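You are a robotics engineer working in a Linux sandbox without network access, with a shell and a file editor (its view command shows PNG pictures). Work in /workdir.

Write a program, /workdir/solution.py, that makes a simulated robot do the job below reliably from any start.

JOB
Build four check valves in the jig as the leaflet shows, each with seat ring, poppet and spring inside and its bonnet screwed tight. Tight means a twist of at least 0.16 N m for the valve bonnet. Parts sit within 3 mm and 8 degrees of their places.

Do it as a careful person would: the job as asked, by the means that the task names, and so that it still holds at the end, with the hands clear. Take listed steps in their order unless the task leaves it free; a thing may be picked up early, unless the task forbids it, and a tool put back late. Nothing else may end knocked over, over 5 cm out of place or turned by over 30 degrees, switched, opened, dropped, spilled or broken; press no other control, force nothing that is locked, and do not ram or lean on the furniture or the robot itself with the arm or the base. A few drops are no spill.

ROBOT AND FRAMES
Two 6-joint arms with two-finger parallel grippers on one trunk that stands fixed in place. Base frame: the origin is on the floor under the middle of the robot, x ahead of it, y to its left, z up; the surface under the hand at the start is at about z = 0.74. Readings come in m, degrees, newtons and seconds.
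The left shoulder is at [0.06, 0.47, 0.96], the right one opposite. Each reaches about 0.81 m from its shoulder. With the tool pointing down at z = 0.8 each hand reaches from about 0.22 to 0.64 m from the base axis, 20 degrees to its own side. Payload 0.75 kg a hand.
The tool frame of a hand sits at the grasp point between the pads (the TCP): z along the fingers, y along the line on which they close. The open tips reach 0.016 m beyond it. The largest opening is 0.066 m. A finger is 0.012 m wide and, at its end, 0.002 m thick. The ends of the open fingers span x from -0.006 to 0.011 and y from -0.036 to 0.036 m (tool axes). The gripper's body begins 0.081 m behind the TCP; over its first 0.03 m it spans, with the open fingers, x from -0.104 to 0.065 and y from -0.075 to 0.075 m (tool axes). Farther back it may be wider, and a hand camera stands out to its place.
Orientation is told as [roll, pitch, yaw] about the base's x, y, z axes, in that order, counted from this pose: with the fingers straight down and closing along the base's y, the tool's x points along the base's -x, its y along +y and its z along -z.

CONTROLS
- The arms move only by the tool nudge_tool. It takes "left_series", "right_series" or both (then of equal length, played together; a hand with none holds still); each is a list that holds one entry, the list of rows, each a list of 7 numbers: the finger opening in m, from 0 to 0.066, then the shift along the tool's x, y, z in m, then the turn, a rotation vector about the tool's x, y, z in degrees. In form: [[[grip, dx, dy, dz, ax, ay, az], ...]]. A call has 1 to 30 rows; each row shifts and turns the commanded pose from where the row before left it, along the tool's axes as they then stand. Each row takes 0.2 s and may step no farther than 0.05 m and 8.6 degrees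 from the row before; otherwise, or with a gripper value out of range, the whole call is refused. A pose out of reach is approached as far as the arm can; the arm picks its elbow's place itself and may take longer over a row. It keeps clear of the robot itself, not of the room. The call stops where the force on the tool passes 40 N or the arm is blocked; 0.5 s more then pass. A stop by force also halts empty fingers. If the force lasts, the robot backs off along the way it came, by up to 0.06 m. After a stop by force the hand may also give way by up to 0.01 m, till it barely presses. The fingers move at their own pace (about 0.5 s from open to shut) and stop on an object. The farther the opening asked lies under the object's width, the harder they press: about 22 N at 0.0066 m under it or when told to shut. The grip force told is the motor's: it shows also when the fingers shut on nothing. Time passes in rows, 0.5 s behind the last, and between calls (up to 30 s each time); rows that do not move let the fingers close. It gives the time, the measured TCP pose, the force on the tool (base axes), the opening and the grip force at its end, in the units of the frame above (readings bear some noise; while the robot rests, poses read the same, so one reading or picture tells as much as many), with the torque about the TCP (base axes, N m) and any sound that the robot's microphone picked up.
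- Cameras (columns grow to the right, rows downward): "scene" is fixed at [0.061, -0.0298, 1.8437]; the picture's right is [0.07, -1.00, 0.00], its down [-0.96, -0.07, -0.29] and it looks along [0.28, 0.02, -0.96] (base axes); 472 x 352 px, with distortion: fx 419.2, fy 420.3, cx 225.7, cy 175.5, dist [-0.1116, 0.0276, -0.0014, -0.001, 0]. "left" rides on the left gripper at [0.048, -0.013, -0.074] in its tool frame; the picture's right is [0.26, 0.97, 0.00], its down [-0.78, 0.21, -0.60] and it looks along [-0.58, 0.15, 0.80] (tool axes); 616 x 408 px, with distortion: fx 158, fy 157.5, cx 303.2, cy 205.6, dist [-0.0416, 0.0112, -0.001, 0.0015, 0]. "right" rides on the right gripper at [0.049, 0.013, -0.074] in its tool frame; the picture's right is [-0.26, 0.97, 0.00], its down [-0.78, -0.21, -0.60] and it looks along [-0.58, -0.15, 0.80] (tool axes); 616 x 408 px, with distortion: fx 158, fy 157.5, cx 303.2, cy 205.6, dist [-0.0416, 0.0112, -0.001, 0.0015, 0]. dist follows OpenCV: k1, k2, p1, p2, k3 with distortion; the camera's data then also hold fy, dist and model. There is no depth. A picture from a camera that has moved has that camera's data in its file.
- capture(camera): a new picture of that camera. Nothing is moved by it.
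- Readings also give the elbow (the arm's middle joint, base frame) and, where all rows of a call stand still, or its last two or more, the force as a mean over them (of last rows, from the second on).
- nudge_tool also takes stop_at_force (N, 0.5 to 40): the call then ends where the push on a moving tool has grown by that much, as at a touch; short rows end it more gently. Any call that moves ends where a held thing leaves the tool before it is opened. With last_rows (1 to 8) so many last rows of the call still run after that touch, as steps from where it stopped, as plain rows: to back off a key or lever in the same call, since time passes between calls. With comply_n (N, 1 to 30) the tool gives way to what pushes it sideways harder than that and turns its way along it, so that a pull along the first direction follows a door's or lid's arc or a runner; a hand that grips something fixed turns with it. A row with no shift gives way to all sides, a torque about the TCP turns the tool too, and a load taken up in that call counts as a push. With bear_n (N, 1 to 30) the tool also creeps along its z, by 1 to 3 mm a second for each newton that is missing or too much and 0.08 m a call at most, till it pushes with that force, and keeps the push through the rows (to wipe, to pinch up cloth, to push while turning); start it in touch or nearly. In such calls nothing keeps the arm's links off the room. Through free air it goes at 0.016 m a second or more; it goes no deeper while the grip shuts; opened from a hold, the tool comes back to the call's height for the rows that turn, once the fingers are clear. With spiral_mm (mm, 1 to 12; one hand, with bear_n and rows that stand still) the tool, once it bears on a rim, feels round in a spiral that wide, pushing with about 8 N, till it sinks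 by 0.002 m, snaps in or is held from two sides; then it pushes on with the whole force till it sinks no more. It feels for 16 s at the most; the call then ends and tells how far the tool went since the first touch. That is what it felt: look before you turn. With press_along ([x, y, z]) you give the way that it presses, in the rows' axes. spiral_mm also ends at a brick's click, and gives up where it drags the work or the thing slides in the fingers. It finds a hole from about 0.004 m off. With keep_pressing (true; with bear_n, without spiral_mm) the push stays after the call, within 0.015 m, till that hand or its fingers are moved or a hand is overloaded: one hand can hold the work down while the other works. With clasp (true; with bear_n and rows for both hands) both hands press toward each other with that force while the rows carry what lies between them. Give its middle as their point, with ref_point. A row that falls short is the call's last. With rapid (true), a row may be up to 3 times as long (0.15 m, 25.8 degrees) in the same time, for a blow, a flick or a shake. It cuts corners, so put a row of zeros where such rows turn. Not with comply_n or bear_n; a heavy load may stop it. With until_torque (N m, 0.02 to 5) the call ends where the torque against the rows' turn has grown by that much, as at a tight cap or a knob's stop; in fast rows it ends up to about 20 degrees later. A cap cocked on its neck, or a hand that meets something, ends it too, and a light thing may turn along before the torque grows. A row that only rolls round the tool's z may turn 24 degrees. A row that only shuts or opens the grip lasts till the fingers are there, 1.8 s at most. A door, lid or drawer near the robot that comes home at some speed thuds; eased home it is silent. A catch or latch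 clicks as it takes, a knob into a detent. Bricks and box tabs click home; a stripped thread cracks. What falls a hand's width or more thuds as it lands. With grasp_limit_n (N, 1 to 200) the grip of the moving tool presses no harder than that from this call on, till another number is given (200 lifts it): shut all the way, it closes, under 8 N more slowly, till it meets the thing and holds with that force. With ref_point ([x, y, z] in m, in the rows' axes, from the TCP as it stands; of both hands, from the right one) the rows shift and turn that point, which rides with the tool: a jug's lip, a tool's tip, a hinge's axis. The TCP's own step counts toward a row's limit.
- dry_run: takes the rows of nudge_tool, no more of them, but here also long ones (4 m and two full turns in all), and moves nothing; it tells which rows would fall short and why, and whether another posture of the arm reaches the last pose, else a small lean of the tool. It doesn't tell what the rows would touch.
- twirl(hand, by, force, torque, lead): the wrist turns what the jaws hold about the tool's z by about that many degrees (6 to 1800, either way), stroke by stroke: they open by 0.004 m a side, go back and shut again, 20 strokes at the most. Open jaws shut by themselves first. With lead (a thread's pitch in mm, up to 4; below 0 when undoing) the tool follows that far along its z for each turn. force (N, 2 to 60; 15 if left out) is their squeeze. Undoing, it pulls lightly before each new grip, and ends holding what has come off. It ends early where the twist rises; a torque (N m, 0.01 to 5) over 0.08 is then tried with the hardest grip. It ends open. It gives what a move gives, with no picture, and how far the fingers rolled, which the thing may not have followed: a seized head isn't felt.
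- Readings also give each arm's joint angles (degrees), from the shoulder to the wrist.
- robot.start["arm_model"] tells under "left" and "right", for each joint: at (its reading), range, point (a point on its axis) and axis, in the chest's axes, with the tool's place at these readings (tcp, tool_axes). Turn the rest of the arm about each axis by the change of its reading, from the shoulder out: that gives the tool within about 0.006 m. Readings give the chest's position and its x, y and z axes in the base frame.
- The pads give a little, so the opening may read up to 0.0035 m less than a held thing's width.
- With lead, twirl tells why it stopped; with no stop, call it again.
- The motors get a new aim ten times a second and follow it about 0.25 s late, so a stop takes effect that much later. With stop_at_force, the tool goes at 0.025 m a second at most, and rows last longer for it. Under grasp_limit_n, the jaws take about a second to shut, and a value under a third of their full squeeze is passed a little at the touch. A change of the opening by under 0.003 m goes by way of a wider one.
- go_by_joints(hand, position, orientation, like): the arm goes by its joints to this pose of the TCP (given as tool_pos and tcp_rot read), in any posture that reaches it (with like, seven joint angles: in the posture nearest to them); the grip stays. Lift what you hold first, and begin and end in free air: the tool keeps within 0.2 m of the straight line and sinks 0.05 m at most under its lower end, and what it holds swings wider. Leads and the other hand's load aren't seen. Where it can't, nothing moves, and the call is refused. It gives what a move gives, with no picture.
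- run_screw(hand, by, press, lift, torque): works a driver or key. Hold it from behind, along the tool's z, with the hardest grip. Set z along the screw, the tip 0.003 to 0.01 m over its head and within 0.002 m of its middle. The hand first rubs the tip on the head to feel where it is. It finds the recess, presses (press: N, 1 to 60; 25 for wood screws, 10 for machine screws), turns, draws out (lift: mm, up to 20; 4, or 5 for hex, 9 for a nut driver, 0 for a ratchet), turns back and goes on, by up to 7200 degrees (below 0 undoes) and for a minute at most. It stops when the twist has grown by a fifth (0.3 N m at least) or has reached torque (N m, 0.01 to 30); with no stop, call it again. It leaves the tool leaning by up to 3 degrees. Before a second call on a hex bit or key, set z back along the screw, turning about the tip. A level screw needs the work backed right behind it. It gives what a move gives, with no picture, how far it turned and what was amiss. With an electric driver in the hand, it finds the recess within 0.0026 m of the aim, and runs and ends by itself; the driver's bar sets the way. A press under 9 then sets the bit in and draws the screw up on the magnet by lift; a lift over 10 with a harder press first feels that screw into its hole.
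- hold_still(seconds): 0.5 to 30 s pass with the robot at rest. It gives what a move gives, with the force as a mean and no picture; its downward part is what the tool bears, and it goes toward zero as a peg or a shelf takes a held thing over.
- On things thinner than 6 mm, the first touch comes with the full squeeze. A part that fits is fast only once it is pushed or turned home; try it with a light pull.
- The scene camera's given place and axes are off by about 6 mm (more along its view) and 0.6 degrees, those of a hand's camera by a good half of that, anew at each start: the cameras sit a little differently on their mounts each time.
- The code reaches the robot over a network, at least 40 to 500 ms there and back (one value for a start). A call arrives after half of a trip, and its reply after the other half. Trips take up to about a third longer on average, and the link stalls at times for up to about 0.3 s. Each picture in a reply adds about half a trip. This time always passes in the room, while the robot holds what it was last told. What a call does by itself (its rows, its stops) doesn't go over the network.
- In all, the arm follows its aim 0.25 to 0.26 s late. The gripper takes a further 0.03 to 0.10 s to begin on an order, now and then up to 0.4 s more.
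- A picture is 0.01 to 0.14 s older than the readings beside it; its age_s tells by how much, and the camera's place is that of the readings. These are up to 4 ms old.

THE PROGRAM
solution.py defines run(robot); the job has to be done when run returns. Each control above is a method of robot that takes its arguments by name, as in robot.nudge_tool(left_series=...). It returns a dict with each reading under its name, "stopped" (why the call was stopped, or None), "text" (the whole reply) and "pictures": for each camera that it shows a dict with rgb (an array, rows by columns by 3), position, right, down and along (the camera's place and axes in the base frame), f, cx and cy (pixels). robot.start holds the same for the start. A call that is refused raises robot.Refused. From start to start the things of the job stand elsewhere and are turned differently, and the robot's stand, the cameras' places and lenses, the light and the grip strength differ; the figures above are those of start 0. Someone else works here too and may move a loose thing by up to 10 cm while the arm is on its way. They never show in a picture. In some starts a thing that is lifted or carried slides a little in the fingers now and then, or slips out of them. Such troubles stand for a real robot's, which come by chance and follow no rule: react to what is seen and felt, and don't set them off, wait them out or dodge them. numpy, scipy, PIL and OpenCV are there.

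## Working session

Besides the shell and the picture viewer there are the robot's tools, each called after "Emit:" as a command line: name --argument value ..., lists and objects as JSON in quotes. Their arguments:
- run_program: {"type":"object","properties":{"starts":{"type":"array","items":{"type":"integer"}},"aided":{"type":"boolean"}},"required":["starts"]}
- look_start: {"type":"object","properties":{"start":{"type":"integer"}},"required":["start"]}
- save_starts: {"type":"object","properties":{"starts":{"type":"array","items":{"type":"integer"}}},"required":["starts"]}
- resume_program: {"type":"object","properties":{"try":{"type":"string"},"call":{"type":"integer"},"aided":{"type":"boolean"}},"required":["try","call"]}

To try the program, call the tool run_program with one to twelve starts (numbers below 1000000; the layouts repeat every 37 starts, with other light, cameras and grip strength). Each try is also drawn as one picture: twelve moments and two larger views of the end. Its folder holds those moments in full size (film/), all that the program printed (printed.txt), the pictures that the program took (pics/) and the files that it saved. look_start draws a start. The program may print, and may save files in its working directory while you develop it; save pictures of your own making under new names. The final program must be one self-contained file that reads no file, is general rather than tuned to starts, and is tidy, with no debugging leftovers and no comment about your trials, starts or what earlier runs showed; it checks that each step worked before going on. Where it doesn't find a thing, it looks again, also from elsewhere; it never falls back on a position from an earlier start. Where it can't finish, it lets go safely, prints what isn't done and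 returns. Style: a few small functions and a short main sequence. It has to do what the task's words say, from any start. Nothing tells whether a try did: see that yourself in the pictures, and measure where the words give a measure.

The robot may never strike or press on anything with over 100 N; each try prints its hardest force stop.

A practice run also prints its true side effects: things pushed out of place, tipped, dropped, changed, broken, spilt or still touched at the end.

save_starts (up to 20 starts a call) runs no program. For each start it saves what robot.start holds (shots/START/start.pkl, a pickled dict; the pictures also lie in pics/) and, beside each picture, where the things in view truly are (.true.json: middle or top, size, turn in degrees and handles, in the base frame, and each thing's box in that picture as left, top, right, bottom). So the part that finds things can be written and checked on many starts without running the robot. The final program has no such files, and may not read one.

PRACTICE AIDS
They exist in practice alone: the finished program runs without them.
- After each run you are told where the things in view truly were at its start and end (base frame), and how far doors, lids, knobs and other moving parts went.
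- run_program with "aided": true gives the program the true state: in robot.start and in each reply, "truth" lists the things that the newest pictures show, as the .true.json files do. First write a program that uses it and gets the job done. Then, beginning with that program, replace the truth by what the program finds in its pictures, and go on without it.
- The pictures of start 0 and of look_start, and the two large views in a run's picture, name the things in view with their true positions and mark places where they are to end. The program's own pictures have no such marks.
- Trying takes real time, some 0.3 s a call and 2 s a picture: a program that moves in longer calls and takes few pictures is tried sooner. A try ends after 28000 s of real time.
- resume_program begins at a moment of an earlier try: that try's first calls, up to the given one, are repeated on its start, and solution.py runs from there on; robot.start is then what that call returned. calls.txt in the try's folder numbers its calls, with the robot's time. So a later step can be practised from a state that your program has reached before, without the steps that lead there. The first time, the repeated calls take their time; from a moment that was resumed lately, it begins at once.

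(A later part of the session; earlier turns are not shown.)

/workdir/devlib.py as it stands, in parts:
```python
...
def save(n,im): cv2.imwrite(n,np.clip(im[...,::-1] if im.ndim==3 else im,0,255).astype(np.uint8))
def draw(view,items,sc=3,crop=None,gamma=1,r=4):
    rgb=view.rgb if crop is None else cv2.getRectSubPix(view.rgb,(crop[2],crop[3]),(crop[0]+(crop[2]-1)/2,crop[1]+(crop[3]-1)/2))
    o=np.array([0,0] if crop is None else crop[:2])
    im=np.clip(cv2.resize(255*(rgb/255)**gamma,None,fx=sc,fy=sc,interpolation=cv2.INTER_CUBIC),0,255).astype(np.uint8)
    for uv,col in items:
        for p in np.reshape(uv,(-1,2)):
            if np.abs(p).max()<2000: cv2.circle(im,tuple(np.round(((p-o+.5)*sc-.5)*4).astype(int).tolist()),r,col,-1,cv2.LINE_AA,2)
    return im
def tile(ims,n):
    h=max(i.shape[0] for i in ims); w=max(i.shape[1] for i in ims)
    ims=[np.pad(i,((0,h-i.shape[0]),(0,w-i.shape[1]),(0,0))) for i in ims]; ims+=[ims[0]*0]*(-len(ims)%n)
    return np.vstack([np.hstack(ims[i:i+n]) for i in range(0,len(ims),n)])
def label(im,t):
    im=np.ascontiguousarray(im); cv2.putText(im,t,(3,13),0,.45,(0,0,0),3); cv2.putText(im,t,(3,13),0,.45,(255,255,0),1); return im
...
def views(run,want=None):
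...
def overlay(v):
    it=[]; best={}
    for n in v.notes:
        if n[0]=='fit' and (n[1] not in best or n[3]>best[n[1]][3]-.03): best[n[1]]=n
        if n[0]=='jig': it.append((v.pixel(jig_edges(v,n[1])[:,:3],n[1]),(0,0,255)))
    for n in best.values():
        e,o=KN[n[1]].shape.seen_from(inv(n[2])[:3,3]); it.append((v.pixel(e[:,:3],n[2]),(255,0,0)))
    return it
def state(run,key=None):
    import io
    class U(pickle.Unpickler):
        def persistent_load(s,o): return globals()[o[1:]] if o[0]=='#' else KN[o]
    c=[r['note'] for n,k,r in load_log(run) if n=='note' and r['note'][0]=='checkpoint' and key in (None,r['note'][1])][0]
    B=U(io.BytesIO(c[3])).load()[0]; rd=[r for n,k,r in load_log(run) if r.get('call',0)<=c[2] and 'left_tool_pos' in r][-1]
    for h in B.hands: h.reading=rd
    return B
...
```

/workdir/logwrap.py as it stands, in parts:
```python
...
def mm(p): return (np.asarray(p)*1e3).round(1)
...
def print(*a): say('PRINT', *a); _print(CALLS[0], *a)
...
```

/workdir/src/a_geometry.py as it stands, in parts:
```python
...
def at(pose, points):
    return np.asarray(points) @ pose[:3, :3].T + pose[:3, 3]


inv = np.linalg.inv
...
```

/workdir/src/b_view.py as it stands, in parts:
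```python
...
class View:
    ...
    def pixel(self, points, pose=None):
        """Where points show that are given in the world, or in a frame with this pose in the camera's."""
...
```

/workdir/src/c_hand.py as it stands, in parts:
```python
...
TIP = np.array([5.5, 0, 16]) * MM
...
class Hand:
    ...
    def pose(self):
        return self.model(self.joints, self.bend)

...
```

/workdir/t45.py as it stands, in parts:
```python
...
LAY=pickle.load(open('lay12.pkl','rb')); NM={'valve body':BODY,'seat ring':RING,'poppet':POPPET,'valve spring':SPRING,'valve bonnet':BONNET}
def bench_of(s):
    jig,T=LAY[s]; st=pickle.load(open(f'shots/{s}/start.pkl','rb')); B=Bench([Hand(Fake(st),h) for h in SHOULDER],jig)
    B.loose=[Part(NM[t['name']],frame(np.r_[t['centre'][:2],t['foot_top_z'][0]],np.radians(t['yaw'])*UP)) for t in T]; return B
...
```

```bash
cd /workdir && cat src/f_*.py; cat logwrap.py; cat t49.py; cat devlib.py
```

```text
# ---------------------------------------------------------------- the bench, and ways across it

def walls(x0, y0, x1, y1):
    return [(x0, y0, x1, y0, 12, 2), (x0, y1, x1, y1, 12, 2), (x0, y0, x0, y1, 12, 2), (x1, y0, x1, y1, 12, 2)]


def box_points(x, y, z, step=16):
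    axes = [np.linspace(a, b, 1 + int(np.ceil(abs(b - a) / step))) for a, b in (x, y, z)]
    return np.stack(np.meshgrid(*axes), -1).reshape(-1, 3) * MM


# Keep-out blocks round the jig (ahead, left; mm): two corners, top, rounding.
FIXTURES = MM * np.array(
    [(-50, -134, 50, 134, 12, 0), (0, -96, 0, 96, 22.5, 29), (-130, -900, 70, -443, 66, 0), (-160, 610, 90, 900, 60, 0)]
    + [(115 + 0.577 * z, y0, 320, y1, z + 10, 0) for z in range(0, 270, 15) for y0, y1 in ((-212, 212), (-950, -528), (555, 980))])
FURNITURE = np.vstack([FIXTURES, MM * np.array(walls(-188, 173, 79, 353) + walls(-188, -343, 79, -163))])
FINGER_POINTS = np.vstack([np.linspace(FINGER_BLOCKS[0, :4], FINGER_BLOCKS[0, 4:], 8).reshape(-1, 3), FINGER_BLOCKS[1]])
GRIPPER_POINTS = np.vstack([box_points((-25, 25), (-75, 75), (-81, -115), 25), box_points((-108, -60), (-21, 21), (-90, -140), 30),
                            box_points((45, 72), (-23, 23), (-70, -95), 12), box_points((-35, 35), (-35, 35), (-130, -200), 40)])
LEANS, HEADINGS = range(10, 46, 5), np.arange(-130, 131, 5)


def yaw_of(pose):
    return np.degrees(np.arctan2(pose[1, 0], pose[0, 0]))


def heading_of(tool):
    return np.degrees(np.arctan2(-tool[0, 1], tool[1, 1]))


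def lean_of(tool):
    return np.degrees(np.arctan2(-tool[2, 0], -tool[2, 2]))


def sixth(degrees):
    """The least turn that a six-sided thing cannot tell from this one."""
    return (degrees + 30) % 60 - 30


def rest_pose(hand):
    return tips_at([0.33, 0.36 * hand.sign, 0.97], 0, -20 * hand.sign)


class Part:
    """A part and its pose: in the world, or in the tool's frame while it is a hand's load."""

    def __init__(self, kind, pose):
        self.kind, self.pose = kind, pose

    @property
    def grip_point(self):
        return at(self.pose, self.kind.grip_height * UP)


class Bench:
    """What is known to stand where: the jig, the loose parts, and the parts in each nest."""

    def __init__(self, hands, jig):
        self.hands, self.jig, self.loose, self.valves = hands, jig, [], [[] for _ in NESTS]
        self.station = jig @ frame([0, 0, TABLE - PLATE], -np.pi / 2 * UP)
        self.nests = [jig @ frame(nest) for nest in NESTS]
        self.failures, self.phantoms = [], []

    @property
    def parts(self):
        return self.loose + sum(self.valves, [])

    def blocks(self, but=()):
        rows = []
        for part in self.parts:
            if part not in but:
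                x, y, z = at(inv(self.station), part.pose[:3, 3])
                rows.append((x, y, x, y, z + part.kind.height, part.kind.radius))
        return np.vstack([FURNITURE, *rows])

    def gaps(self, points, blocks):
        """How far each point lies beside each block, and how far over it."""
        p = at(inv(self.station), points)[:, None]
        beside = norm(np.maximum(np.maximum(blocks[:, :2] - p[..., :2], p[..., :2] - blocks[:, 2:4]), 0), axis=2)
        return beside - blocks[:, 5], p[..., 2] - blocks[:, 4]

    def room(self, points, blocks):
        """The least distance between these points and the blocks."""
        return np.hypot(*np.maximum(self.gaps(points, blocks), 0)).min()

    def of_kind(self, kind):
        return [part for part in self.loose if part.kind is kind]

    def missing(self, kind):
        """How many parts of a kind are not known to be anywhere."""
        return len(NESTS) - sum(part.kind is kind for part in self.parts)

    def notice(self, found):
        """Take in the detected parts that are new; doubtful ones only while their kind is short."""
        for likeness, kind, pose in found:
            if (likeness > (0.72 if self.missing(kind) > 0 else 0.84) and self.room(pose[None, :3, 3], FIXTURES) > 2 * MM
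                    and all(apart_by(part.pose, pose) > 20 * MM for part in self.loose)
                    and sum(part.kind is kind and apart_by(part.pose, pose) < 10 * MM for part in self.phantoms) < 2):
                self.loose.append(Part(kind, pose))

    def costs(self, hand, point, lean, opening, but):
        """For each heading, how awkward it is to have the fingertips at a point (infinite if impossible)."""
        costs, blocks = np.full(len(HEADINGS), np.inf), self.blocks(but)
        blocks = blocks[self.gaps(point[None], blocks)[0][0] < 0.22]
        fingers, ahead = both_fingers(FINGER_POINTS, opening), bearing(hand, point)
        for k in np.flatnonzero(np.abs(HEADINGS - ahead) < 80):
            pose = tips_at(point, lean, HEADINGS[k])
            if hand.reaches(pose) and hand.reaches(frame(0.065 * UP) @ pose):
                room = min(1.5 * self.room(at(pose, fingers), blocks), self.room(at(pose, GRIPPER_POINTS), blocks))
                if room > 0.7 * MM:
                    costs[k] = (30 * MM / min(room, 30 * MM)) + ((HEADINGS[k] - ahead) / 50) ** 2
        return costs + max(0, 0.05 - hand.sign * point[1]) * 10

    def clear_way(self, hand, poses):
        """These poses at the heights where the hand and its load pass over everything, and what that way costs.

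        It is high enough for a part that stands where none is known; a load is best carried over bare table."""
        points = np.vstack([both_fingers(FINGER_POINTS[::3], max(hand.grip, 0.034)), GRIPPER_POINTS])
        if hand.load:
            points = np.vstack([points, at(hand.load.pose, prism(hand.load.kind.radius / MM, 0, 0, 6))])
        blocks, heights, cost = np.vstack([self.blocks(), (-2, -2, 2, 2, 46 * MM, 0)]), [], 0
        for pose in poses:
            beside, over = self.gaps(at(pose, points), blocks)
            heights.append(pose[2, 3] + (14 if hand.load else 32) * MM - over[beside < 10 * MM].min())
            cost += 0.08 * bool(hand.load and beside[-6:, :-1].min() < 8 * MM)
        heights[0], heights[-1] = max(heights[0], poses[0][2, 3]), max(heights[-1], poses[-1][2, 3])
        steps = np.arange(len(poses))
        heights = (heights - 20 * MM * np.maximum(np.abs(steps - steps[:, None]) - 1, 0)).max(1)
        way = [frame((height - pose[2, 3]) * UP) @ pose for height, pose in zip(heights, poses)]
        return cost + np.sum(heights - TABLE) + 100 * sum(not hand.reaches(pose, 0.2) for pose in way), way

    def travel(self, hand, goal):
        """Send the other hand to rest, and go to a pose."""
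        for other in self.hands:
            if other is not hand and norm(other.pose[:3, 3] - rest_pose(other)[:3, 3]) > 0.04:
                self.go(other, rest_pose(other))
        self.go(hand, goal)

    def go(self, hand, goal):
        """Go to a pose over everything else, with the fingers turned more upright where the arm needs that."""
        hand.offset, ways = np.eye(4), []
        start = hand.pose
        aside = unit(np.cross(goal[:3, 3] - start[:3, 3], UP))
        for tilt in np.radians([0, 12, 24]):
            vias = [frame(aside * detour) @ pose @ frame(turn=[0, tilt, 0]) for pose in between(start, goal, 1, 360, 4)[:3]
                    for detour in ((0, -0.04, 0.04, -0.08, 0.08, -0.14, 0.14) if hand.load else (0, -0.12, 0.12))]
            ways += [self.clear_way(hand, [start] + between(start, via, 0.02, 6) + between(via, goal, 0.02, 6))
                     for via in vias if via[0, 3] > min(self.jig[0, 3] - 0.18, start[0, 3] - MM, goal[0, 3] - MM)]
            cost, way = min(ways, key=first)
            if cost < 100:
                break
        stretch = 10 if hand.load else 20
        for k in range(0, len(way), stretch):
            hand.move(*way[k:k + stretch], pace=0.018 if hand.load else 0.03)
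        hand.move(goal, rests=1)


import pickle, base64, io, sys, time, traceback
np.set_printoptions(precision=4, suppress=True, linewidth=200)
LOG = []; CALLS = [globals().get('BASE', 0)]; TXT = open('log.txt', 'w'); RB = []; _print = print
def mm(p): return (np.asarray(p)*1e3).round(1)
def say(*a): _print(CALLS[0], *a, file=TXT, flush=True)
def print(*a): say('PRINT', *a); _print(CALLS[0], *a)
def note(*a): LOG.append(('note', {}, {'note': a}))
class Logged:
    def __init__(s, r):
        s.r = r; s.start = r.start; s.Refused = r.Refused; LOG.append(('start', {}, r.start)); s.truth = r.start.get('truth'); RB.append(s)
    def __getattr__(s, n):
        def f(**k):
            r = getattr(s.r, n)(**k); CALLS[0] += 1; keep = dict(r, call=CALLS[0]); s.truth = r.get('truth', s.truth)
            keep['pictures'] = {c: dict(p, rgb=None) for c, p in r.get('pictures', {}).items()}
            LOG.append((n, k, keep))
            odd = [l for l in r['text'].split('\n') if not l.startswith(('left', 'right', 'chest', 'time', 'truth', 'stops so', 'stopped'))] if n != 'capture' else []
            if odd or r['stopped']: say('   !', n, r['stopped'], str(odd)[:300])
            return r
        return f
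def tr(name, p):
    T = [t for t in RB[0].truth or [] if name in t['name']]
    if not T: return ''
    t = min(T, key=lambda t: norm(np.array(t['centre'])-p))
    return 'T%s z%s tilt %s yaw %s' % (mm(np.array(t['centre'][:2])-p[:2]), mm(np.array(t['foot_top_z'])-PLATE), t['tilt'], t['yaw'])
def checkpoint(name, B, *more):
    keep = [(h.robot, h.reading) for h in B.hands]
    for h in B.hands: h.robot = h.reading = None
    class P(pickle.Pickler):
        def persistent_id(s, o): return o.name if isinstance(o, Kind) else '#'+o.__name__ if isinstance(o, type) and globals().get(o.__name__) is o and 'scipy' not in o.__module__ else None
    f = io.BytesIO(); P(f).dump((B, *more)); note('checkpoint', name, CALLS[0], f.getvalue())
    for h, k in zip(B.hands, keep): h.robot, h.reading = k
def restore(robot):
    class U(pickle.Unpickler):
        def persistent_load(s, o): return globals()[o[1:]] if o[0]=='#' else [k for k in KINDS if k.name == o][0]
    x = U(io.BytesIO(base64.b64decode(STATE))).load()
    for h in x[0].hands: h.robot, h.reading = robot, robot.start; h.__dict__.setdefault('posture', [50, 15, 0, 80, 0, 84, 50]); h.__dict__.setdefault('origin', None); h.__dict__.setdefault('trim', np.zeros(6))
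    x[0].__dict__.setdefault('failures', []); x[0].__dict__.setdefault('phantoms', [])
    return x
def hook(name, before=None, after=None, owner=None):
    f = getattr(owner, name) if owner else globals().get(name)
    if f is None: return
    def g(*a, **k):
        if before: before(*a, **k)
        r = f(*a, **k)
        if after: after(r, *a, **k)
        return r
    if owner: setattr(owner, name, g)
    else: globals()[name] = g
def _desc(p): return '%s yaw %.1f tilt %.1f' % (mm(p[:3,3]), yaw_of(p), np.degrees(np.arccos(min(1, p[2,2]))))
LAST = {}
def _tracked(r, view, kind, pose, *a, **k): note('fit', kind.name, inv(view.pose)@r[0], r[1]); LAST['share'] = r[1]
_track = track; _locate = locate
def track(view, kind, *a, **k):
    r = _track(view, kind, *a, **k)
    if not LAST.get('multi'): _tracked(r, view, kind, None)
    return r
def locate(view, kind, *a, **k):
    LAST['multi'] = True; r = _locate(view, kind, *a, **k); LAST['multi'] = False; _tracked(r, view, kind, None)
    return r
hook('track_jig', after=lambda r, *a, **k: (note('jig', r[0], r[2]), LAST.update(jig=r[2])))
hook('look', after=lambda v, h: note('view', h.side, v.pose, h.mount, v.opening), owner=Hand)
hook('survey', after=lambda r, B, *a: say('survey', [(p.kind.name[:3], *mm(p.pose[:2,3]).round().astype(int).tolist()) for p in B.loose], [sum(p.kind is k for p in B.loose) for k in KINDS]))
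hook('pick', lambda B, h, p, *a: say(' pick', p.kind.name, h.side, a, _desc(p.pose)),
     lambda r, B, h, p, *a: say('   gripped', mm(h.read('gripper_width')), h.read('grasp_force'), mm(p.grip_point-TIP)))
hook('sight_loose', after=lambda r, v, p, *a: say('   loose', _desc(p.pose), '%.2f' % LAST['share'], tr(p.kind.name, p.pose[:3,3])))
def _load0(h, *a, **k): LAST['load'] = h.load.pose.copy()
def _load1(r, h, *a, **k):
    d = vector(inv(LAST['load'])@h.load.pose); w = h.pose@h.load.pose
    say('   load', mm(h.load.grip_point-TIP), 'change', mm(d[:3]), np.degrees(d[3:]).round(1), '%.2f' % r, 'w', mm(h.read('gripper_width')), tr(h.load.kind.name, w[:3,3]))
hook('sight_load', _load0, _load1)
hook('sight_target', after=lambda r, B, h, n, *a, **k: say('   target', mm(r[:2,3]-B.nests[n][:2,3]), '%.2f' % LAST['share'], 'jig %.2f' % LAST['jig'], 'off', mm(at(h.offset, r[:3,3])-r[:3,3]), 'AT', mm(load_over(h, r))))
hook('insert', lambda B, h, n, hd: say(' insert', n, hd))
hook('set_down', lambda B, h, p, *a: say(' set_down', mm(p[:3,3]), a))
hook('lower', lambda h, p, *a: say('   lower from', mm(load_over(h, p))), lambda r, h, p, *a: say('   lowered to', mm(load_over(h, p)), h.read('force')))
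hook('wiggle', after=lambda r, h, *a: say('     wiggled', a, mm(at(h.pose, TIP)), h.read('force')), before=lambda h, *a: say('     wiggle', mm(at(h.pose, TIP)), h.read('force')), owner=Hand)
hook('settle', before=lambda h, *a, **k: LAST.update(c=CALLS[0]), after=lambda r, h, g, *a, **k: CALLS[0]-LAST['c'] > 4 and say('     settle', r, CALLS[0]-LAST['c'], mm(at(h.pose, TIP)-at(g, TIP))), owner=Hand)
hook('confirm', after=lambda r, B, h, k, n: say('   CONFIRM', k.name, n, _desc(inv(B.nests[n])@B.valves[n][-1].pose), '%.2f' % LAST['share'], tr(k.name, B.nests[n][:3,3]+.03*UP)))
hook('sight_placed', after=lambda r, B, h, k, n, *a: say('   placed', k.name, n, r is not None and _desc(inv(B.nests[n])@r), '%.2f' % LAST['share']))
hook('plan_strokes', after=lambda r, B, n: say(' strokes', n, r[0].side, r[1:]))
hook('twist', after=lambda r, h: say('   twist %.2f' % r, 'w', mm(h.read('gripper_width')), 'hd %.1f' % heading_of(h.pose)))
DONE = []
_persist = persist
def persist(B, step, *d):
    key = ' '.join([step.__name__]+[getattr(x, 'name', str(x)) for x in d])
    if globals().get('SKIP') and not DONE and key != SKIP: return
    if globals().get('STOP') and key.startswith(STOP): raise KeyboardInterrupt
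    DONE.append(key); say('STEP', key, 't=%.0f' % max(h.reading['time_s'] for h in B.hands)); checkpoint(key, B)
    return _persist(B, step, *d)
if globals().get('SKIP'):
    set_up = lambda hands: restore(RB[0])[0]
    _survey = survey
    def survey(B, *a):
        if DONE: _survey(B, *a)
    _init = Hand.__init__
    Hand.__init__ = lambda s, *a: None
_run = run
def run(robot):
    t = time.time()
    try: _run(Logged(robot))
    except KeyboardInterrupt: pass
    except Exception:
        say(traceback.format_exc()); raise
    finally:
        pickle.dump(LOG, open('log.pkl', 'wb')); say('END real %.0f s' % (time.time()-t))
from t45 import *
# offline: all planning and routes of whole jobs, with perfect motion
class H2(Hand):
    pose=property(lambda s:s._p)
    def move(s,*goals,**k):
        if not all(s.reaches(g,0) for g in goals): print('   UNREACHABLE',s.side,[(mm(g[:3,3]),np.degrees(s.joints_for(g)).round()) for g in goals if not s.reaches(g,0)][:1],'load' if s.load else '')
        s._p=goals[-1]; s.top=max(getattr(s,'top',0),*[(g@s.load.pose)[2,3] for g in goals]) if s.load else 0
def carry(B,way,n):
    h,p,lean,a,place,b=way; k=p.kind; h.grip=k.opening; B.travel(h,tips_at(p.pose[:3,3]+(k.height+.04)*UP,lean,a)); h._p=tips_at(p.grip_point,lean,a); B.loose.remove(p)
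    h.load=Part(k,inv(h._p)@p.pose); h.grip=0; t=time.time()
    B.travel(h,holding_over(h,place if n is None else B.nests[n],.014+(0 if n is None else k.entry),b,k is BODY and n is not None)); new=h._p@h.load.pose; top=h.top; h.load=None; h._p=frame(.04*UP)@h._p
    (B.loose if n is None else B.valves[n]).append(Part(k,frame(place[:3,3],np.radians(yaw_of(new))*UP) if n is None else B.nests[n]@frame(k.seat*UP)))
    return '%s%s%d%s(%d)'%(k.name[:2],h.side[0],lean,'' if n is not None else '>%s'%mm(place[:2,3]).round(),(top-TABLE)*1e3)
for s in map(int,sys.argv[1:]):
    B=bench_of(s); t=time.time(); out=[]; rng=np.random.default_rng(s)
    for h in B.hands: h.__class__=H2; h._p=rest_pose(h)
    for k in KINDS:
        while B.missing(k)<0: B.loose.remove(B.of_kind(k)[0])
        while B.missing(k)>0:
            p=np.r_[rng.uniform(.28,.66),rng.uniform(-.05,.47) if k.six_sided else rng.uniform(-.4,.1),TABLE]
            if B.gaps(p[None],B.blocks())[0].min()>.03: B.loose.append(Part(k,frame(p,rng.uniform(0,1)*UP)))
    for p in [p for p in B.loose if (np.abs(at(inv(B.station),p.pose[:3,3])[:2]-(.1,0))<(.06,.135)).all()]:
        w=plan(B,[p]); out.append(carry(B,w,None) if w else 'NOCLEAR')
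    for k in KINDS:
        for n in np.argsort([abs(x[1,3]) for x in B.nests]):
            for turn in range(3):
                w=plan(B,B.of_kind(k),n)
                if w: out.append(carry(B,w,n)); break
                w=plan(B,B.of_kind(k))
                if not w: out.append('NOPLAN %s'%[mm(p.pose[:2,3]) for p in B.of_kind(k)]); break
                out.append(carry(B,w,None))
            if k is BONNET:
                try: r=plan_strokes(B,n); out.append('S%s%d/%d'%(r[0].side[0],r[1],r[2]))
                except Stuck: out.append('NOSCREW')
    print(s,B.jig[:2,3],'%.0f s'%(time.time()-t),' '.join(out),flush=True)
# fixed poses
h=B.hands[0]
print([h.reaches(tips_at([x+a,y+b,.94],lean,hd),.3) for a,b in ((0, 0), (-0.05, 0.09), (0.02, -0.07)) for x,y,lean,hd in ((0.33, 0.36, 8, 0), (0.33, 0.1, 8, -10), (0.48, 0.1, 25, -20), (0.47, 0.36, 15, 0), (0.6, 0.36, 24, 0))],h.reaches(rest_pose(h)))
for s in LAY:
    J=LAY[s][0]; print(s,[[int(h.reaches(tips_at(J[:3,3]+[-back,side*h.sign,height],lean,hd*h.sign),0)) for back,side,height,lean,hd in ((0.05, 0.06, 0.15, 30, -45), (0.02, 0.1, 0.14, 32, -75), (0.04, 0.05, 0.12, 35, -15),(0.15, 0.2, 0.15, 45, -25), (0.06, 0.16, 0.13, 25, -40), (0.03, 0.07, 0.11, 30, -45))] for h in B.hands])
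import glob,pickle,json,sys,time
for _f in sorted(glob.glob('/workdir/src/[a-y]_*.py')): exec(compile(open(_f).read(),_f,'exec'))
np.set_printoptions(precision=4,suppress=True,linewidth=200)
def mm(p): return (np.asarray(p)*1e3).round(1)
def save(n,im): cv2.imwrite(n,np.clip(im[...,::-1] if im.ndim==3 else im,0,255).astype(np.uint8))
def draw(view,items,sc=3,crop=None,gamma=1,r=4):
    rgb=view.rgb if crop is None else cv2.getRectSubPix(view.rgb,(crop[2],crop[3]),(crop[0]+(crop[2]-1)/2,crop[1]+(crop[3]-1)/2))
    o=np.array([0,0] if crop is None else crop[:2])
    im=np.clip(cv2.resize(255*(rgb/255)**gamma,None,fx=sc,fy=sc,interpolation=cv2.INTER_CUBIC),0,255).astype(np.uint8)
    for uv,col in items:
        for p in np.reshape(uv,(-1,2)):
            if np.abs(p).max()<2000: cv2.circle(im,tuple(np.round(((p-o+.5)*sc-.5)*4).astype(int).tolist()),r,col,-1,cv2.LINE_AA,2)
    return im
def tile(ims,n):
    h=max(i.shape[0] for i in ims); w=max(i.shape[1] for i in ims)
    ims=[np.pad(i,((0,h-i.shape[0]),(0,w-i.shape[1]),(0,0))) for i in ims]; ims+=[ims[0]*0]*(-len(ims)%n)
    return np.vstack([np.hstack(ims[i:i+n]) for i in range(0,len(ims),n)])
def label(im,t):
    im=np.ascontiguousarray(im); cv2.putText(im,t,(3,13),0,.45,(0,0,0),3); cv2.putText(im,t,(3,13),0,.45,(255,255,0),1); return im
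KN={k.name:k for k in KINDS}
class Fake:
    def __init__(s,start): s.start=start
def run_dir(r): return r if '/' in r else glob.glob('/workdir/runs/'+('%03d_start%s'%(int(r.split(':')[0]),r.split(':')[1])))[0]
_C={}
def load_log(run):
    run=run_dir(run)
    if run not in _C: _C.clear(); _C[run]=pickle.load(open(run+'/log.pkl','rb'))
    return _C[run]
def views(run,want=None):
    L=load_log(run); reading=None
    cs=[r['call'] for n,k,r in L if n=='capture']; files=dict(zip(cs,sorted(glob.glob(run_dir(run)+'/pics/*.png'),key=lambda f:int(f.split('/')[-1].split('_')[0]))[-len(cs):]))
    for i,(n,k,r) in enumerate(L):
        if 'left_tool_pos' in r: reading=r
        if n=='capture' and (want is None or r['call'] in want):
            ns=[]
            for m,_,q in L[i+1:i+200]:
                if m!='note': break
                ns.append(q['note'])
            p=r['pictures'][k['camera']]; vn=[x for x in ns if x[0]=='view']
            if not vn: continue
            _,side,pose,mount,opening=vn[0]; v=View(dict(p,rgb=cv2.imdecode(p['rgb'],1) if p['rgb'] is not None else cv2.imread(files[r['call']])[...,::-1].copy()),pose); v.picture=p
            v.side,v.mount,v.opening,v.notes,v.call,v.truth,v.reading=side,mount,opening,ns,r['call'],r.get('truth'),reading
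            Hand.hide_fingers(v,v); yield v
def overlay(v):
    it=[]; best={}
    for n in v.notes:
        if n[0]=='fit' and (n[1] not in best or n[3]>best[n[1]][3]-.03): best[n[1]]=n
        if n[0]=='jig': it.append((v.pixel(jig_edges(v,n[1])[:,:3],n[1]),(0,0,255)))
    for n in best.values():
        e,o=KN[n[1]].shape.seen_from(inv(n[2])[:3,3]); it.append((v.pixel(e[:,:3],n[2]),(255,0,0)))
    return it
def state(run,key=None):
    import io
    class U(pickle.Unpickler):
        def persistent_load(s,o): return globals()[o[1:]] if o[0]=='#' else KN[o]
    c=[r['note'] for n,k,r in load_log(run) if n=='note' and r['note'][0]=='checkpoint' and key in (None,r['note'][1])][0]
    B=U(io.BytesIO(c[3])).load()[0]; rd=[r for n,k,r in load_log(run) if r.get('call',0)<=c[2] and 'left_tool_pos' in r][-1]
    for h in B.hands: h.reading=rd
    return B
def crops(items,mode='co',n=6):
    ims=[]
    for run,calls in items:
        for v in views(run,set(calls)):
            it=overlay(v) if 'o' in mode else []
            if 'f' in mode: im=draw(v,it,1,r=2)
            else:
                u=v.pixel(TIP,inv(v.mount)); im=draw(v,it,2.2,(int(u[0])-55,int(u[1])-100,110,130),r=3)
            ims.append(label(im,'%s %d %s'%(run,v.call,' '.join('%.2f'%n[-1] for n in v.notes if n[0] in('fit','jig'))[:30])))
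    save('v/a.png',tile(ims,min(len(ims),n)))
def track_of(run,name,near,rad=.15):
    """print changes in the truth of things of this name"""
    seen={}
    for n,k,r in load_log(run):
        for t in r.get('truth') or []:
            if name in t['name'] and norm(np.array(t['centre'][:2])-near)<rad:
                key=(tuple(np.round(np.array(t['centre'])/.003)),round(t['tilt']/10))
                if key not in seen: seen[key]=1; print(r.get('call'),n,mm(t['centre']),t['tilt'],t['yaw'])
```

```bash
cd /workdir && sed -i '/^# fixed poses/,$d' t49.py && (timeout 500 python t49.py 0 1 3 > o1.txt 2>&1 & timeout 500 python t49.py 4 6 7 > o2.txt 2>&1; wait; cat o1.txt o2.txt | cut -c1-700)
```

```text
Traceback (most recent call last):
  File "/workdir/t49.py", line 15, in <module>
    B=bench_of(s); t=time.time(); out=[]; rng=np.random.default_rng(s)
  File "/workdir/t45.py", line 4, in bench_of
    jig,T=LAY[s]; st=pickle.load(open(f'shots/{s}/start.pkl','rb')); B=Bench([Hand(Fake(st),h) for h in SHOULDER],jig)
          ~~~^^^
KeyError: 0
4 [ 0.5374 -0.1187] 33 s bor15>[ 421. -112.](57) ser40>[421. 112.](57) bor25(57) bor10(57) bol10>[373. -16.](57) bor10(57) bol10>[373. -16.](57) bor10(57) ser25(62) ser15(62) ser30(62) NOPLAN [array([ 363., -293.])] por25(62) por15(63) por10(62) por10(62) spr25(71) spr15(71) spr10(71) spr30(71) bol35(71) Sr30/50 bol10>[389. -48.](57) bor15(71) Sr20/55 bol10>[389. -48.](57) bor10(71) Sr10/60 bol20>[405. -80.](57) bor10(71) Sr10/60
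6 [0.5273 0.0427] 27 s ser30>[379.  48.](57) spl40>[ 379. -160.](57) bol25(57) bor30(63) bol10(60) bol10(59) sel25(62) ser20(62) sel15(62) sel10(62) pol25(62) por15(62) pol15(62) por10>[411.  32.](57) pol10(62) spr30(71) spr15(71) spr40(95) spr10>[411.  32.](57) spl10(71) bol25(71) Sl30/-50 bor40(71) Sr20/55 bol15(71) Sl20/-55 bol10(71) Sl10/-60
7 [ 0.4821 -0.0012] 25 s bol10(57) bol25(63) bol10(57) bor25(57) sel10(63) ser10(63) ser40(63) ser10(63) pol10(63) por10(63) por40(63) por10(63) spl10(71) spr10(71) spl20(71) spr10(71) bol10(71) Sl15/-50 bor15(71) Sr15/65 bol10(71) Sl10/-65 bol40(102) Sr10/65
```

```bash
cd /workdir && cat t45.py | head -30; python - <<'P'
from t45 import *
print(list(LAY))
B=bench_of(4)
for p in B.loose: print(p.kind.name, mm(at(inv(B.station),p.pose[:3,3])))
P
```

```text
from devlib import *
LAY=pickle.load(open('lay12.pkl','rb')); NM={'valve body':BODY,'seat ring':RING,'poppet':POPPET,'valve spring':SPRING,'valve bonnet':BONNET}
def bench_of(s):
    jig,T=LAY[s]; st=pickle.load(open(f'shots/{s}/start.pkl','rb')); B=Bench([Hand(Fake(st),h) for h in SHOULDER],jig)
    B.loose=[Part(NM[t['name']],frame(np.r_[t['centre'][:2],t['foot_top_z'][0]],np.radians(t['yaw'])*UP)) for t in T]; return B
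def best(B,p):
    out=[]
    for h in B.hands:
        for lean in range(10,56,5):
            fingers=both_fingers(FINGER_POINTS,p.kind.grip_width+16*MM); blocks=B.blocks([p]); ahead=bearing(h,p.grip_point)
            for hd in HEADINGS[np.abs(HEADINGS-ahead)<80]:
                pose=tips_at(p.grip_point,lean,hd)
                if h.reaches(pose) and h.reaches(frame(.06*UP)@pose):
                    a,b=B.room(at(pose,fingers),blocks),B.room(at(pose,GRIPPER_POINTS),blocks); out.append((round(min(1.5*a,b)*1e3,1),h.side[0],lean,int(hd),round(a*1e3),round(b*1e3)))
    return max(out,default=None)
if __name__=='__main__':
  for s in LAY:
    B=bench_of(s)
    for p in B.loose:
        B.valves=[[Part(BODY,n),Part(SPRING,n@frame(.028*UP))] for n in B.nests]; f=best(B,p)
        if not f or f[0]<9:
            B.valves=[[] for n in B.nests]; print(s,p.kind.name,mm(at(inv(B.station),p.pose[:3,3]))[:2],'full',f,'empty',best(B,p))
[1, 2, 3, 4, 5, 6, 7, 8, 9, 10, 11, 12]
body [-227.5  350.3    3. ]
body [-173.3  -69.9    3. ]
body [ 68.1 -28.4   3. ]
body [-63.3 405.8   3. ]
seat ring [-214.1   47.5    3. ]
seat ring [-120.3   63.9    3. ]
seat ring [67.6 72.7  3. ]
seat ring [-171.8 -176.9    7. ]
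poppet [-109.1  -89.     3. ]
poppet [-129.6 -392.3    3. ]
poppet [  14.8 -216.2    7. ]
poppet [-161.  -299.7    7. ]
spring [-195.2 -419.3    3. ]
spring [  12.1 -168.2    7. ]
spring [ 210.4 -320.3    3. ]
spring [ 120.8 -284.6    3. ]
```

View /workdir/start0/pics/000_scene.png

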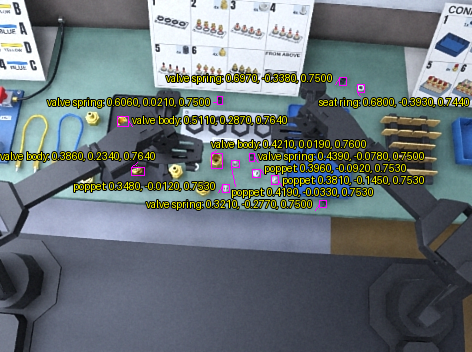

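```bash
cd /workdir && grep -n "survey\|STEP\|pick\|PRINT" runs/026_start4/log.txt | cut -c1-420 | head -70; python t45.py
```

```text
1:58 survey [('seat ring', 372, -300), ('seat ring', 336, -72), ('seat ring', 430, -60), ('seat ring', 618, -58), ('body', 372, -192), ('body', 614, -160), ('bonnet', 550, 164), ('poppet', 406, -516), ('body', 332, 228), ('poppet', 558, -345), ('spring', 746, -456), ('body', 493, 283), ('bonnet', 456, 23), ('poppet', 379, -424), ('bonnet', 426, -113), ('spring', 340, -540), ('poppet', 436, -213), ('bonnet', 398, 263)
2:58 STEP clear_behind_jig t=105
3:58  pick seat ring right (35, np.int64(20)) [617.5 -57.9 742. ] yaw 0.0 tilt 0.0
13:83  pick body right (20, np.int64(25)) [ 614.2 -160.5  742. ] yaw 0.0 tilt 0.0
23:108 STEP fit body 3 t=190
24:108  pick body right (25, np.int64(20)) [ 372.5 -191.6  742. ] yaw 20.0 tilt 0.0
42:137 STEP fit body 2 t=236
43:137  pick body right (10, np.int64(40)) [386.   0. 740.] yaw 20.2 tilt 0.0
139:269 PRINT trying again: the body does not go in
144:283  pick body right (10, np.int64(65)) [386.6   0.5 740.6] yaw 5.0 tilt 0.0
145:286 PRINT trying again: the body is no longer where it was
146:287  pick body right (10, np.int64(40)) [369.2 -13.4 742. ] yaw 20.0 tilt 0.0
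163:321 STEP fit body 1 t=537
164:321  pick body left (10, np.int64(-30)) [493.2 283.1 742. ] yaw 30.0 tilt 0.0
174:343  pick body right (10, np.int64(40)) [386.   0. 740.] yaw 17.4 tilt 0.0
190:371 STEP fit body 0 t=627
191:371  pick body left (10, np.int64(-25)) [331.5 228.2 742. ] yaw 50.0 tilt 0.0
201:392  pick body right (10, np.int64(40)) [386.   0. 740.] yaw 27.2 tilt 0.0
277:502 PRINT trying again: the body does not go in
282:518  pick body right (10, np.int64(65)) [387.1   1.  740.1] yaw 12.9 tilt 0.0
300:546 STEP fit seat ring 3 t=918
301:546  pick seat ring right (25, np.int64(45)) [336.  -71.8 742. ] yaw 0.0 tilt 0.0
317:570 STEP fit seat ring 2 t=956
318:570  pick seat ring right (10, np.int64(80)) [429.8 -59.9 742. ] yaw 0.0 tilt 0.0
335:602 STEP fit seat ring 1 t=1001
336:602  pick seat ring right (30, np.int64(45)) [402. 112. 740.] yaw 25.5 tilt 0.0
352:633 STEP fit seat ring 0 t=1049
353:633  pick seat ring right (10, np.int64(65)) [ 372.  -299.5  742. ] yaw 0.0 tilt 0.0
357:649 PRINT trying again: the seat ring is no longer where it was
358:653  pick seat ring right (10, np.int64(65)) [ 371.2 -299.5  742. ] yaw 0.0 tilt 0.0
362:669 PRINT trying again: the seat ring is no longer where it was
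363:673  pick seat ring right (10, np.int64(65)) [ 371.2 -299.5  742. ] yaw 0.0 tilt 0.0
367:689 PRINT trying again: the seat ring is no longer where it was
368:693  pick seat ring right (10, np.int64(100)) [ 371.8 -298.5  742. ] yaw 0.0 tilt 0.0
384:718 STEP fit poppet 3 t=1176
385:718  pick poppet right (25, np.int64(20)) [ 558.1 -345.   742. ] yaw 0.0 tilt 0.0
401:744 STEP fit poppet 2 t=1217
402:744  pick poppet right (15, np.int64(35)) [ 436.2 -213.2  742. ] yaw 0.0 tilt 0.0
418:770 STEP fit poppet 1 t=1254
419:770  pick poppet right (10, np.int64(15)) [ 379.2 -424.3  742. ] yaw 0.0 tilt 0.0
435:801 STEP fit poppet 0 t=1302
436:801  pick poppet right (10, np.int64(5)) [ 405.8 -516.3  742. ] yaw 0.0 tilt 0.0
452:827 STEP fit spring 3 t=1344
453:827  pick spring right (25, np.int64(10)) [ 656.9 -418.6  742. ] yaw 0.0 tilt 0.0
469:856 STEP fit spring 2 t=1391
470:856  pick spring right (15, np.int64(20)) [ 340.4 -540.4  742. ] yaw 0.0 tilt 0.0
486:886 STEP fit spring 1 t=1443
487:886  pick spring right (30, np.int64(5)) [ 745.8 -456.3  742. ] yaw 0.0 tilt 0.0
503:915 STEP fit spring 0 t=1491
504:915  pick spring right (15, np.int64(55)) [ 555.8 -296.1  742. ] yaw 0.0 tilt 0.0
522:941 STEP fit bonnet 3 t=1527
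523:941  pick bonnet right (25, np.int64(40)) [ 426.5 -112.6  742. ] yaw 10.0 tilt 0.0
593:1037 STEP screw 3 t=1683
620:1166 PRINT trying again: the bonnet is not yet tight
629:1185 PRINT trying again: the bonnet is not yet tight
638:1201 PRINT trying again: the bonnet is not yet tight
647:1217 PRINT trying again: the bonnet is not yet tight
656:1233 PRINT trying again: the bonnet is not yet tight
665:1248 PRINT trying again: the bonnet is not yet tight
674:1263 PRINT trying again: the bonnet is not yet tight
683:1280 PRINT trying again: the bonnet is not yet tight
692:1296 PRINT trying again: the bonnet is not yet tight
701:1311 PRINT trying again: the bonnet is not yet tight
710:1329 PRINT trying again: the bonnet is not yet tight
719:1344 PRINT trying again: the bonnet is not yet tight
720:1344 PRINT not done: the bonnet is not yet tight
721:1344 STEP recover t=2223
1 seat ring [ 74.6 -59.5] full (np.float64(7.8), 'r', 20, 15, 10, 8) empty (np.float64(21.9), 'r', 25, 0, 15, 36)
1 spring [ -51.6 -423.4] full (np.float64(6.1), 'r', 55, -80, 4, 17) empty (np.float64(6.1), 'r', 55, -80, 4, 17)
3 spring [ 88.  -61.3] full (np.float64(3.4), 'r', 45, 50, 4, 3) empty (np.float64(13.4), 'r', 45, 55, 14, 13)
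4 seat ring [67.6 72.7] full (np.float64(0.0), 'r', 55, 70, 0, 0) empty (np.float64(6.3), 'r', 40, 10, 4, 10)
4 seat ring [-171.8 -176.9] full (np.float64(3.5), 'r', 25, -10, 2, 59) empty (np.float64(3.5), 'r', 25, -10, 2, 59)
6 spring [ 78.6 -13.2] full (np.float64(0.0), 'l', 55, -10, 0, 0) empty (np.float64(19.6), 'l', 35, -30, 13, 26)
9 body [ 84.8 -59.9] full (np.float64(5.8), 'r', 40, 50, 11, 6) empty (np.float64(24.6), 'r', 40, 50, 17, 25)
10 seat ring [72.6  7.4] full (np.float64(1.1), 'l', 30, -25, 1, 2) empty (np.float64(10.9), 'l', 35, -10, 7, 19)
10 seat ring [ 71.6 -71.6] full (np.float64(0.0), 'r', 55, 70, 0, 0) empty (np.float64(7.3), 'r', 40, 20, 5, 9)
10 spring [ -99.6 -427.5] full (np.float64(6.3), 'r', 50, -65, 4, 9) empty (np.float64(6.3), 'r', 50, -65, 4, 9)
11 seat ring [ -63.6 -413.9] full (np.float64(7.8), 'r', 25, -55, 5, 39) empty (np.float64(7.8), 'r', 25, -55, 5, 39)
```

```bash
cd /workdir && sed -n 352,384p runs/026_start4/log.txt | cut -c1-220; python - <<'P'
from devlib import *
B=state('26:4','fit seat ring 0'); print(B.jig[:2,3])
for p in B.loose: print(p.kind.name, mm(at(inv(B.station),p.pose[:3,3])))
ims=[]
for v in views('26:4',set(range(633,705))):
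    u=v.pixel(TIP,inv(v.mount)); ims.append(label(draw(v,overlay(v),2.2,(int(u[0])-75,int(u[1])-100,150,130),r=3),str(v.call)))
print(len(ims)); save('v/a.png',tile(ims[:3]+ims[-6:],3))
P
```

```text
633 STEP fit seat ring 0 t=1049
633  pick seat ring right (10, np.int64(65)) [ 372.  -299.5  742. ] yaw 0.0 tilt 0.0
636    loose [ 370.6 -298.2  743. ] yaw 0.0 tilt 0.0 0.79 T[-7.6  5.2] z[-8.  0.] tilt 0 yaw 155.0
638    loose [ 370.7 -298.1  742.8] yaw 0.0 tilt 0.0 0.71 T[-7.7  5.1] z[-8.  0.] tilt 0 yaw 155.0
648      settle False 10 [2.7 1.6 2.9]
649 PRINT trying again: the seat ring is no longer where it was
653  pick seat ring right (10, np.int64(65)) [ 371.2 -299.5  742. ] yaw 0.0 tilt 0.0
656    loose [ 370.7 -298.4  742.7] yaw -0.0 tilt 0.0 0.76 T[-7.7  5.4] z[-8.  0.] tilt 0 yaw 156.0
658    loose [ 370.7 -298.3  742.9] yaw -0.0 tilt 0.0 0.65 T[-7.7  5.3] z[-8.  0.] tilt 0 yaw 156.0
668      settle False 10 [2.7 1.5 3. ]
669 PRINT trying again: the seat ring is no longer where it was
673  pick seat ring right (10, np.int64(65)) [ 371.2 -299.5  742. ] yaw 0.0 tilt 0.0
676    loose [ 370.8 -298.   742.9] yaw -0.0 tilt 0.0 0.77 T[-7.8  5. ] z[-8.  0.] tilt 0 yaw 156.0
678    loose [ 371.  -297.7  742.9] yaw -0.0 tilt 0.0 0.66 T[-8.   4.7] z[-8.  0.] tilt 0 yaw 156.0
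688      settle False 10 [2.7 1.6 3.1]
689 PRINT trying again: the seat ring is no longer where it was
693  pick seat ring right (10, np.int64(100)) [ 371.8 -298.5  742. ] yaw 0.0 tilt 0.0
696    loose [ 370.9 -297.4  742.5] yaw 0.0 tilt 0.0 0.81 T[-6.9  5.4] z[-8.  0.] tilt 0 yaw 156.0
698    loose [ 371.1 -297.3  742.9] yaw 0.0 tilt 0.0 0.66 T[-7.1  5.3] z[-8.  0.] tilt 0 yaw 156.0
700    loose [ 371.1 -297.1  742.8] yaw 0.0 tilt 0.0 0.59 T[-7.1  5.1] z[-8.  0.] tilt 0 yaw 156.0
702    load [-0.7 -0.9 -0.1] change [0.8 0.8 0.2] [0.4 0.3 0. ] 0.64 w 19.1 T[-7.5  4.3] z[-8.  0.] tilt 0 yaw 155.0
702    gripped 19.1 31.3 [ 365.6 -297.1  732.5]
702  insert 0 35
706    load [-0.6 -0.7 -0.3] change [-0.2 -0.1  0.2] [0.1 0.2 0. ] 0.68 w 19.1 T[-10.3   8.1] z[56. 64.] tilt 0 yaw 90.0
706    target [0.1 0.2] 0.63 jig 0.92 off [1.1 0.7 0.7] AT [ 0.8 -1.7 55.5]
708    load [-0.5 -0.8 -0.3] change [ 0.1 -0.1  0. ] [ 0.4 -0.   0. ] 0.69 w 19.1 T[-10.5   9. ] z[46. 54.] tilt 0 yaw 90.0
708    target [0.4 0. ] 0.60 jig 0.91 off [1.  0.6 0.5] AT [ 0.  -0.7 45.4]
709    lower from [-0.4  0.3 41. ]
714    lowered to [ 0.3 -0.4 37. ] [-6.6 -2.7  8. ]
715    load [-0.4 -0.6 -0.3] change [-0.1 -0.1 -0.1] [ 0.3 -0.1  0. ] 0.58 w 19.1 T[-9.9  8.8] z[37. 46.] tilt 1 yaw 90.0
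715    target [0.4 0.2] 0.55 jig 0.92 off [0.8 0.4 1. ] AT [ 0.1 -0.  37.5]
718    CONFIRM seat ring 0 [-0.  -0.1 14.4] yaw -0.0 tilt 0.0 0.74 T[-9.4  9.1] z[14. 22.] tilt 0 yaw 90.0
718 STEP fit poppet 3 t=1176
[ 0.5349 -0.1191]
seat ring [-160.1 -182.9    2. ]
bonnet [ 11.  283.8   2. ]
poppet [-122.9 -399.2    2. ]
poppet [  26.7 -225.6    2. ]
spring [ 216.2 -333.8    2. ]
bonnet [-81.5 141.    2. ]
poppet [-150.9 -307.7    2. ]
bonnet [-108.5    4.8    2. ]
spring [-187.9 -424.4    2. ]
poppet [-97.2 -95.6   2. ]
bonnet [-142.4  379.9    2. ]
spring [ 126.7 -297.5    2. ]
spring [  23.6 -176.7    2. ]
17
```

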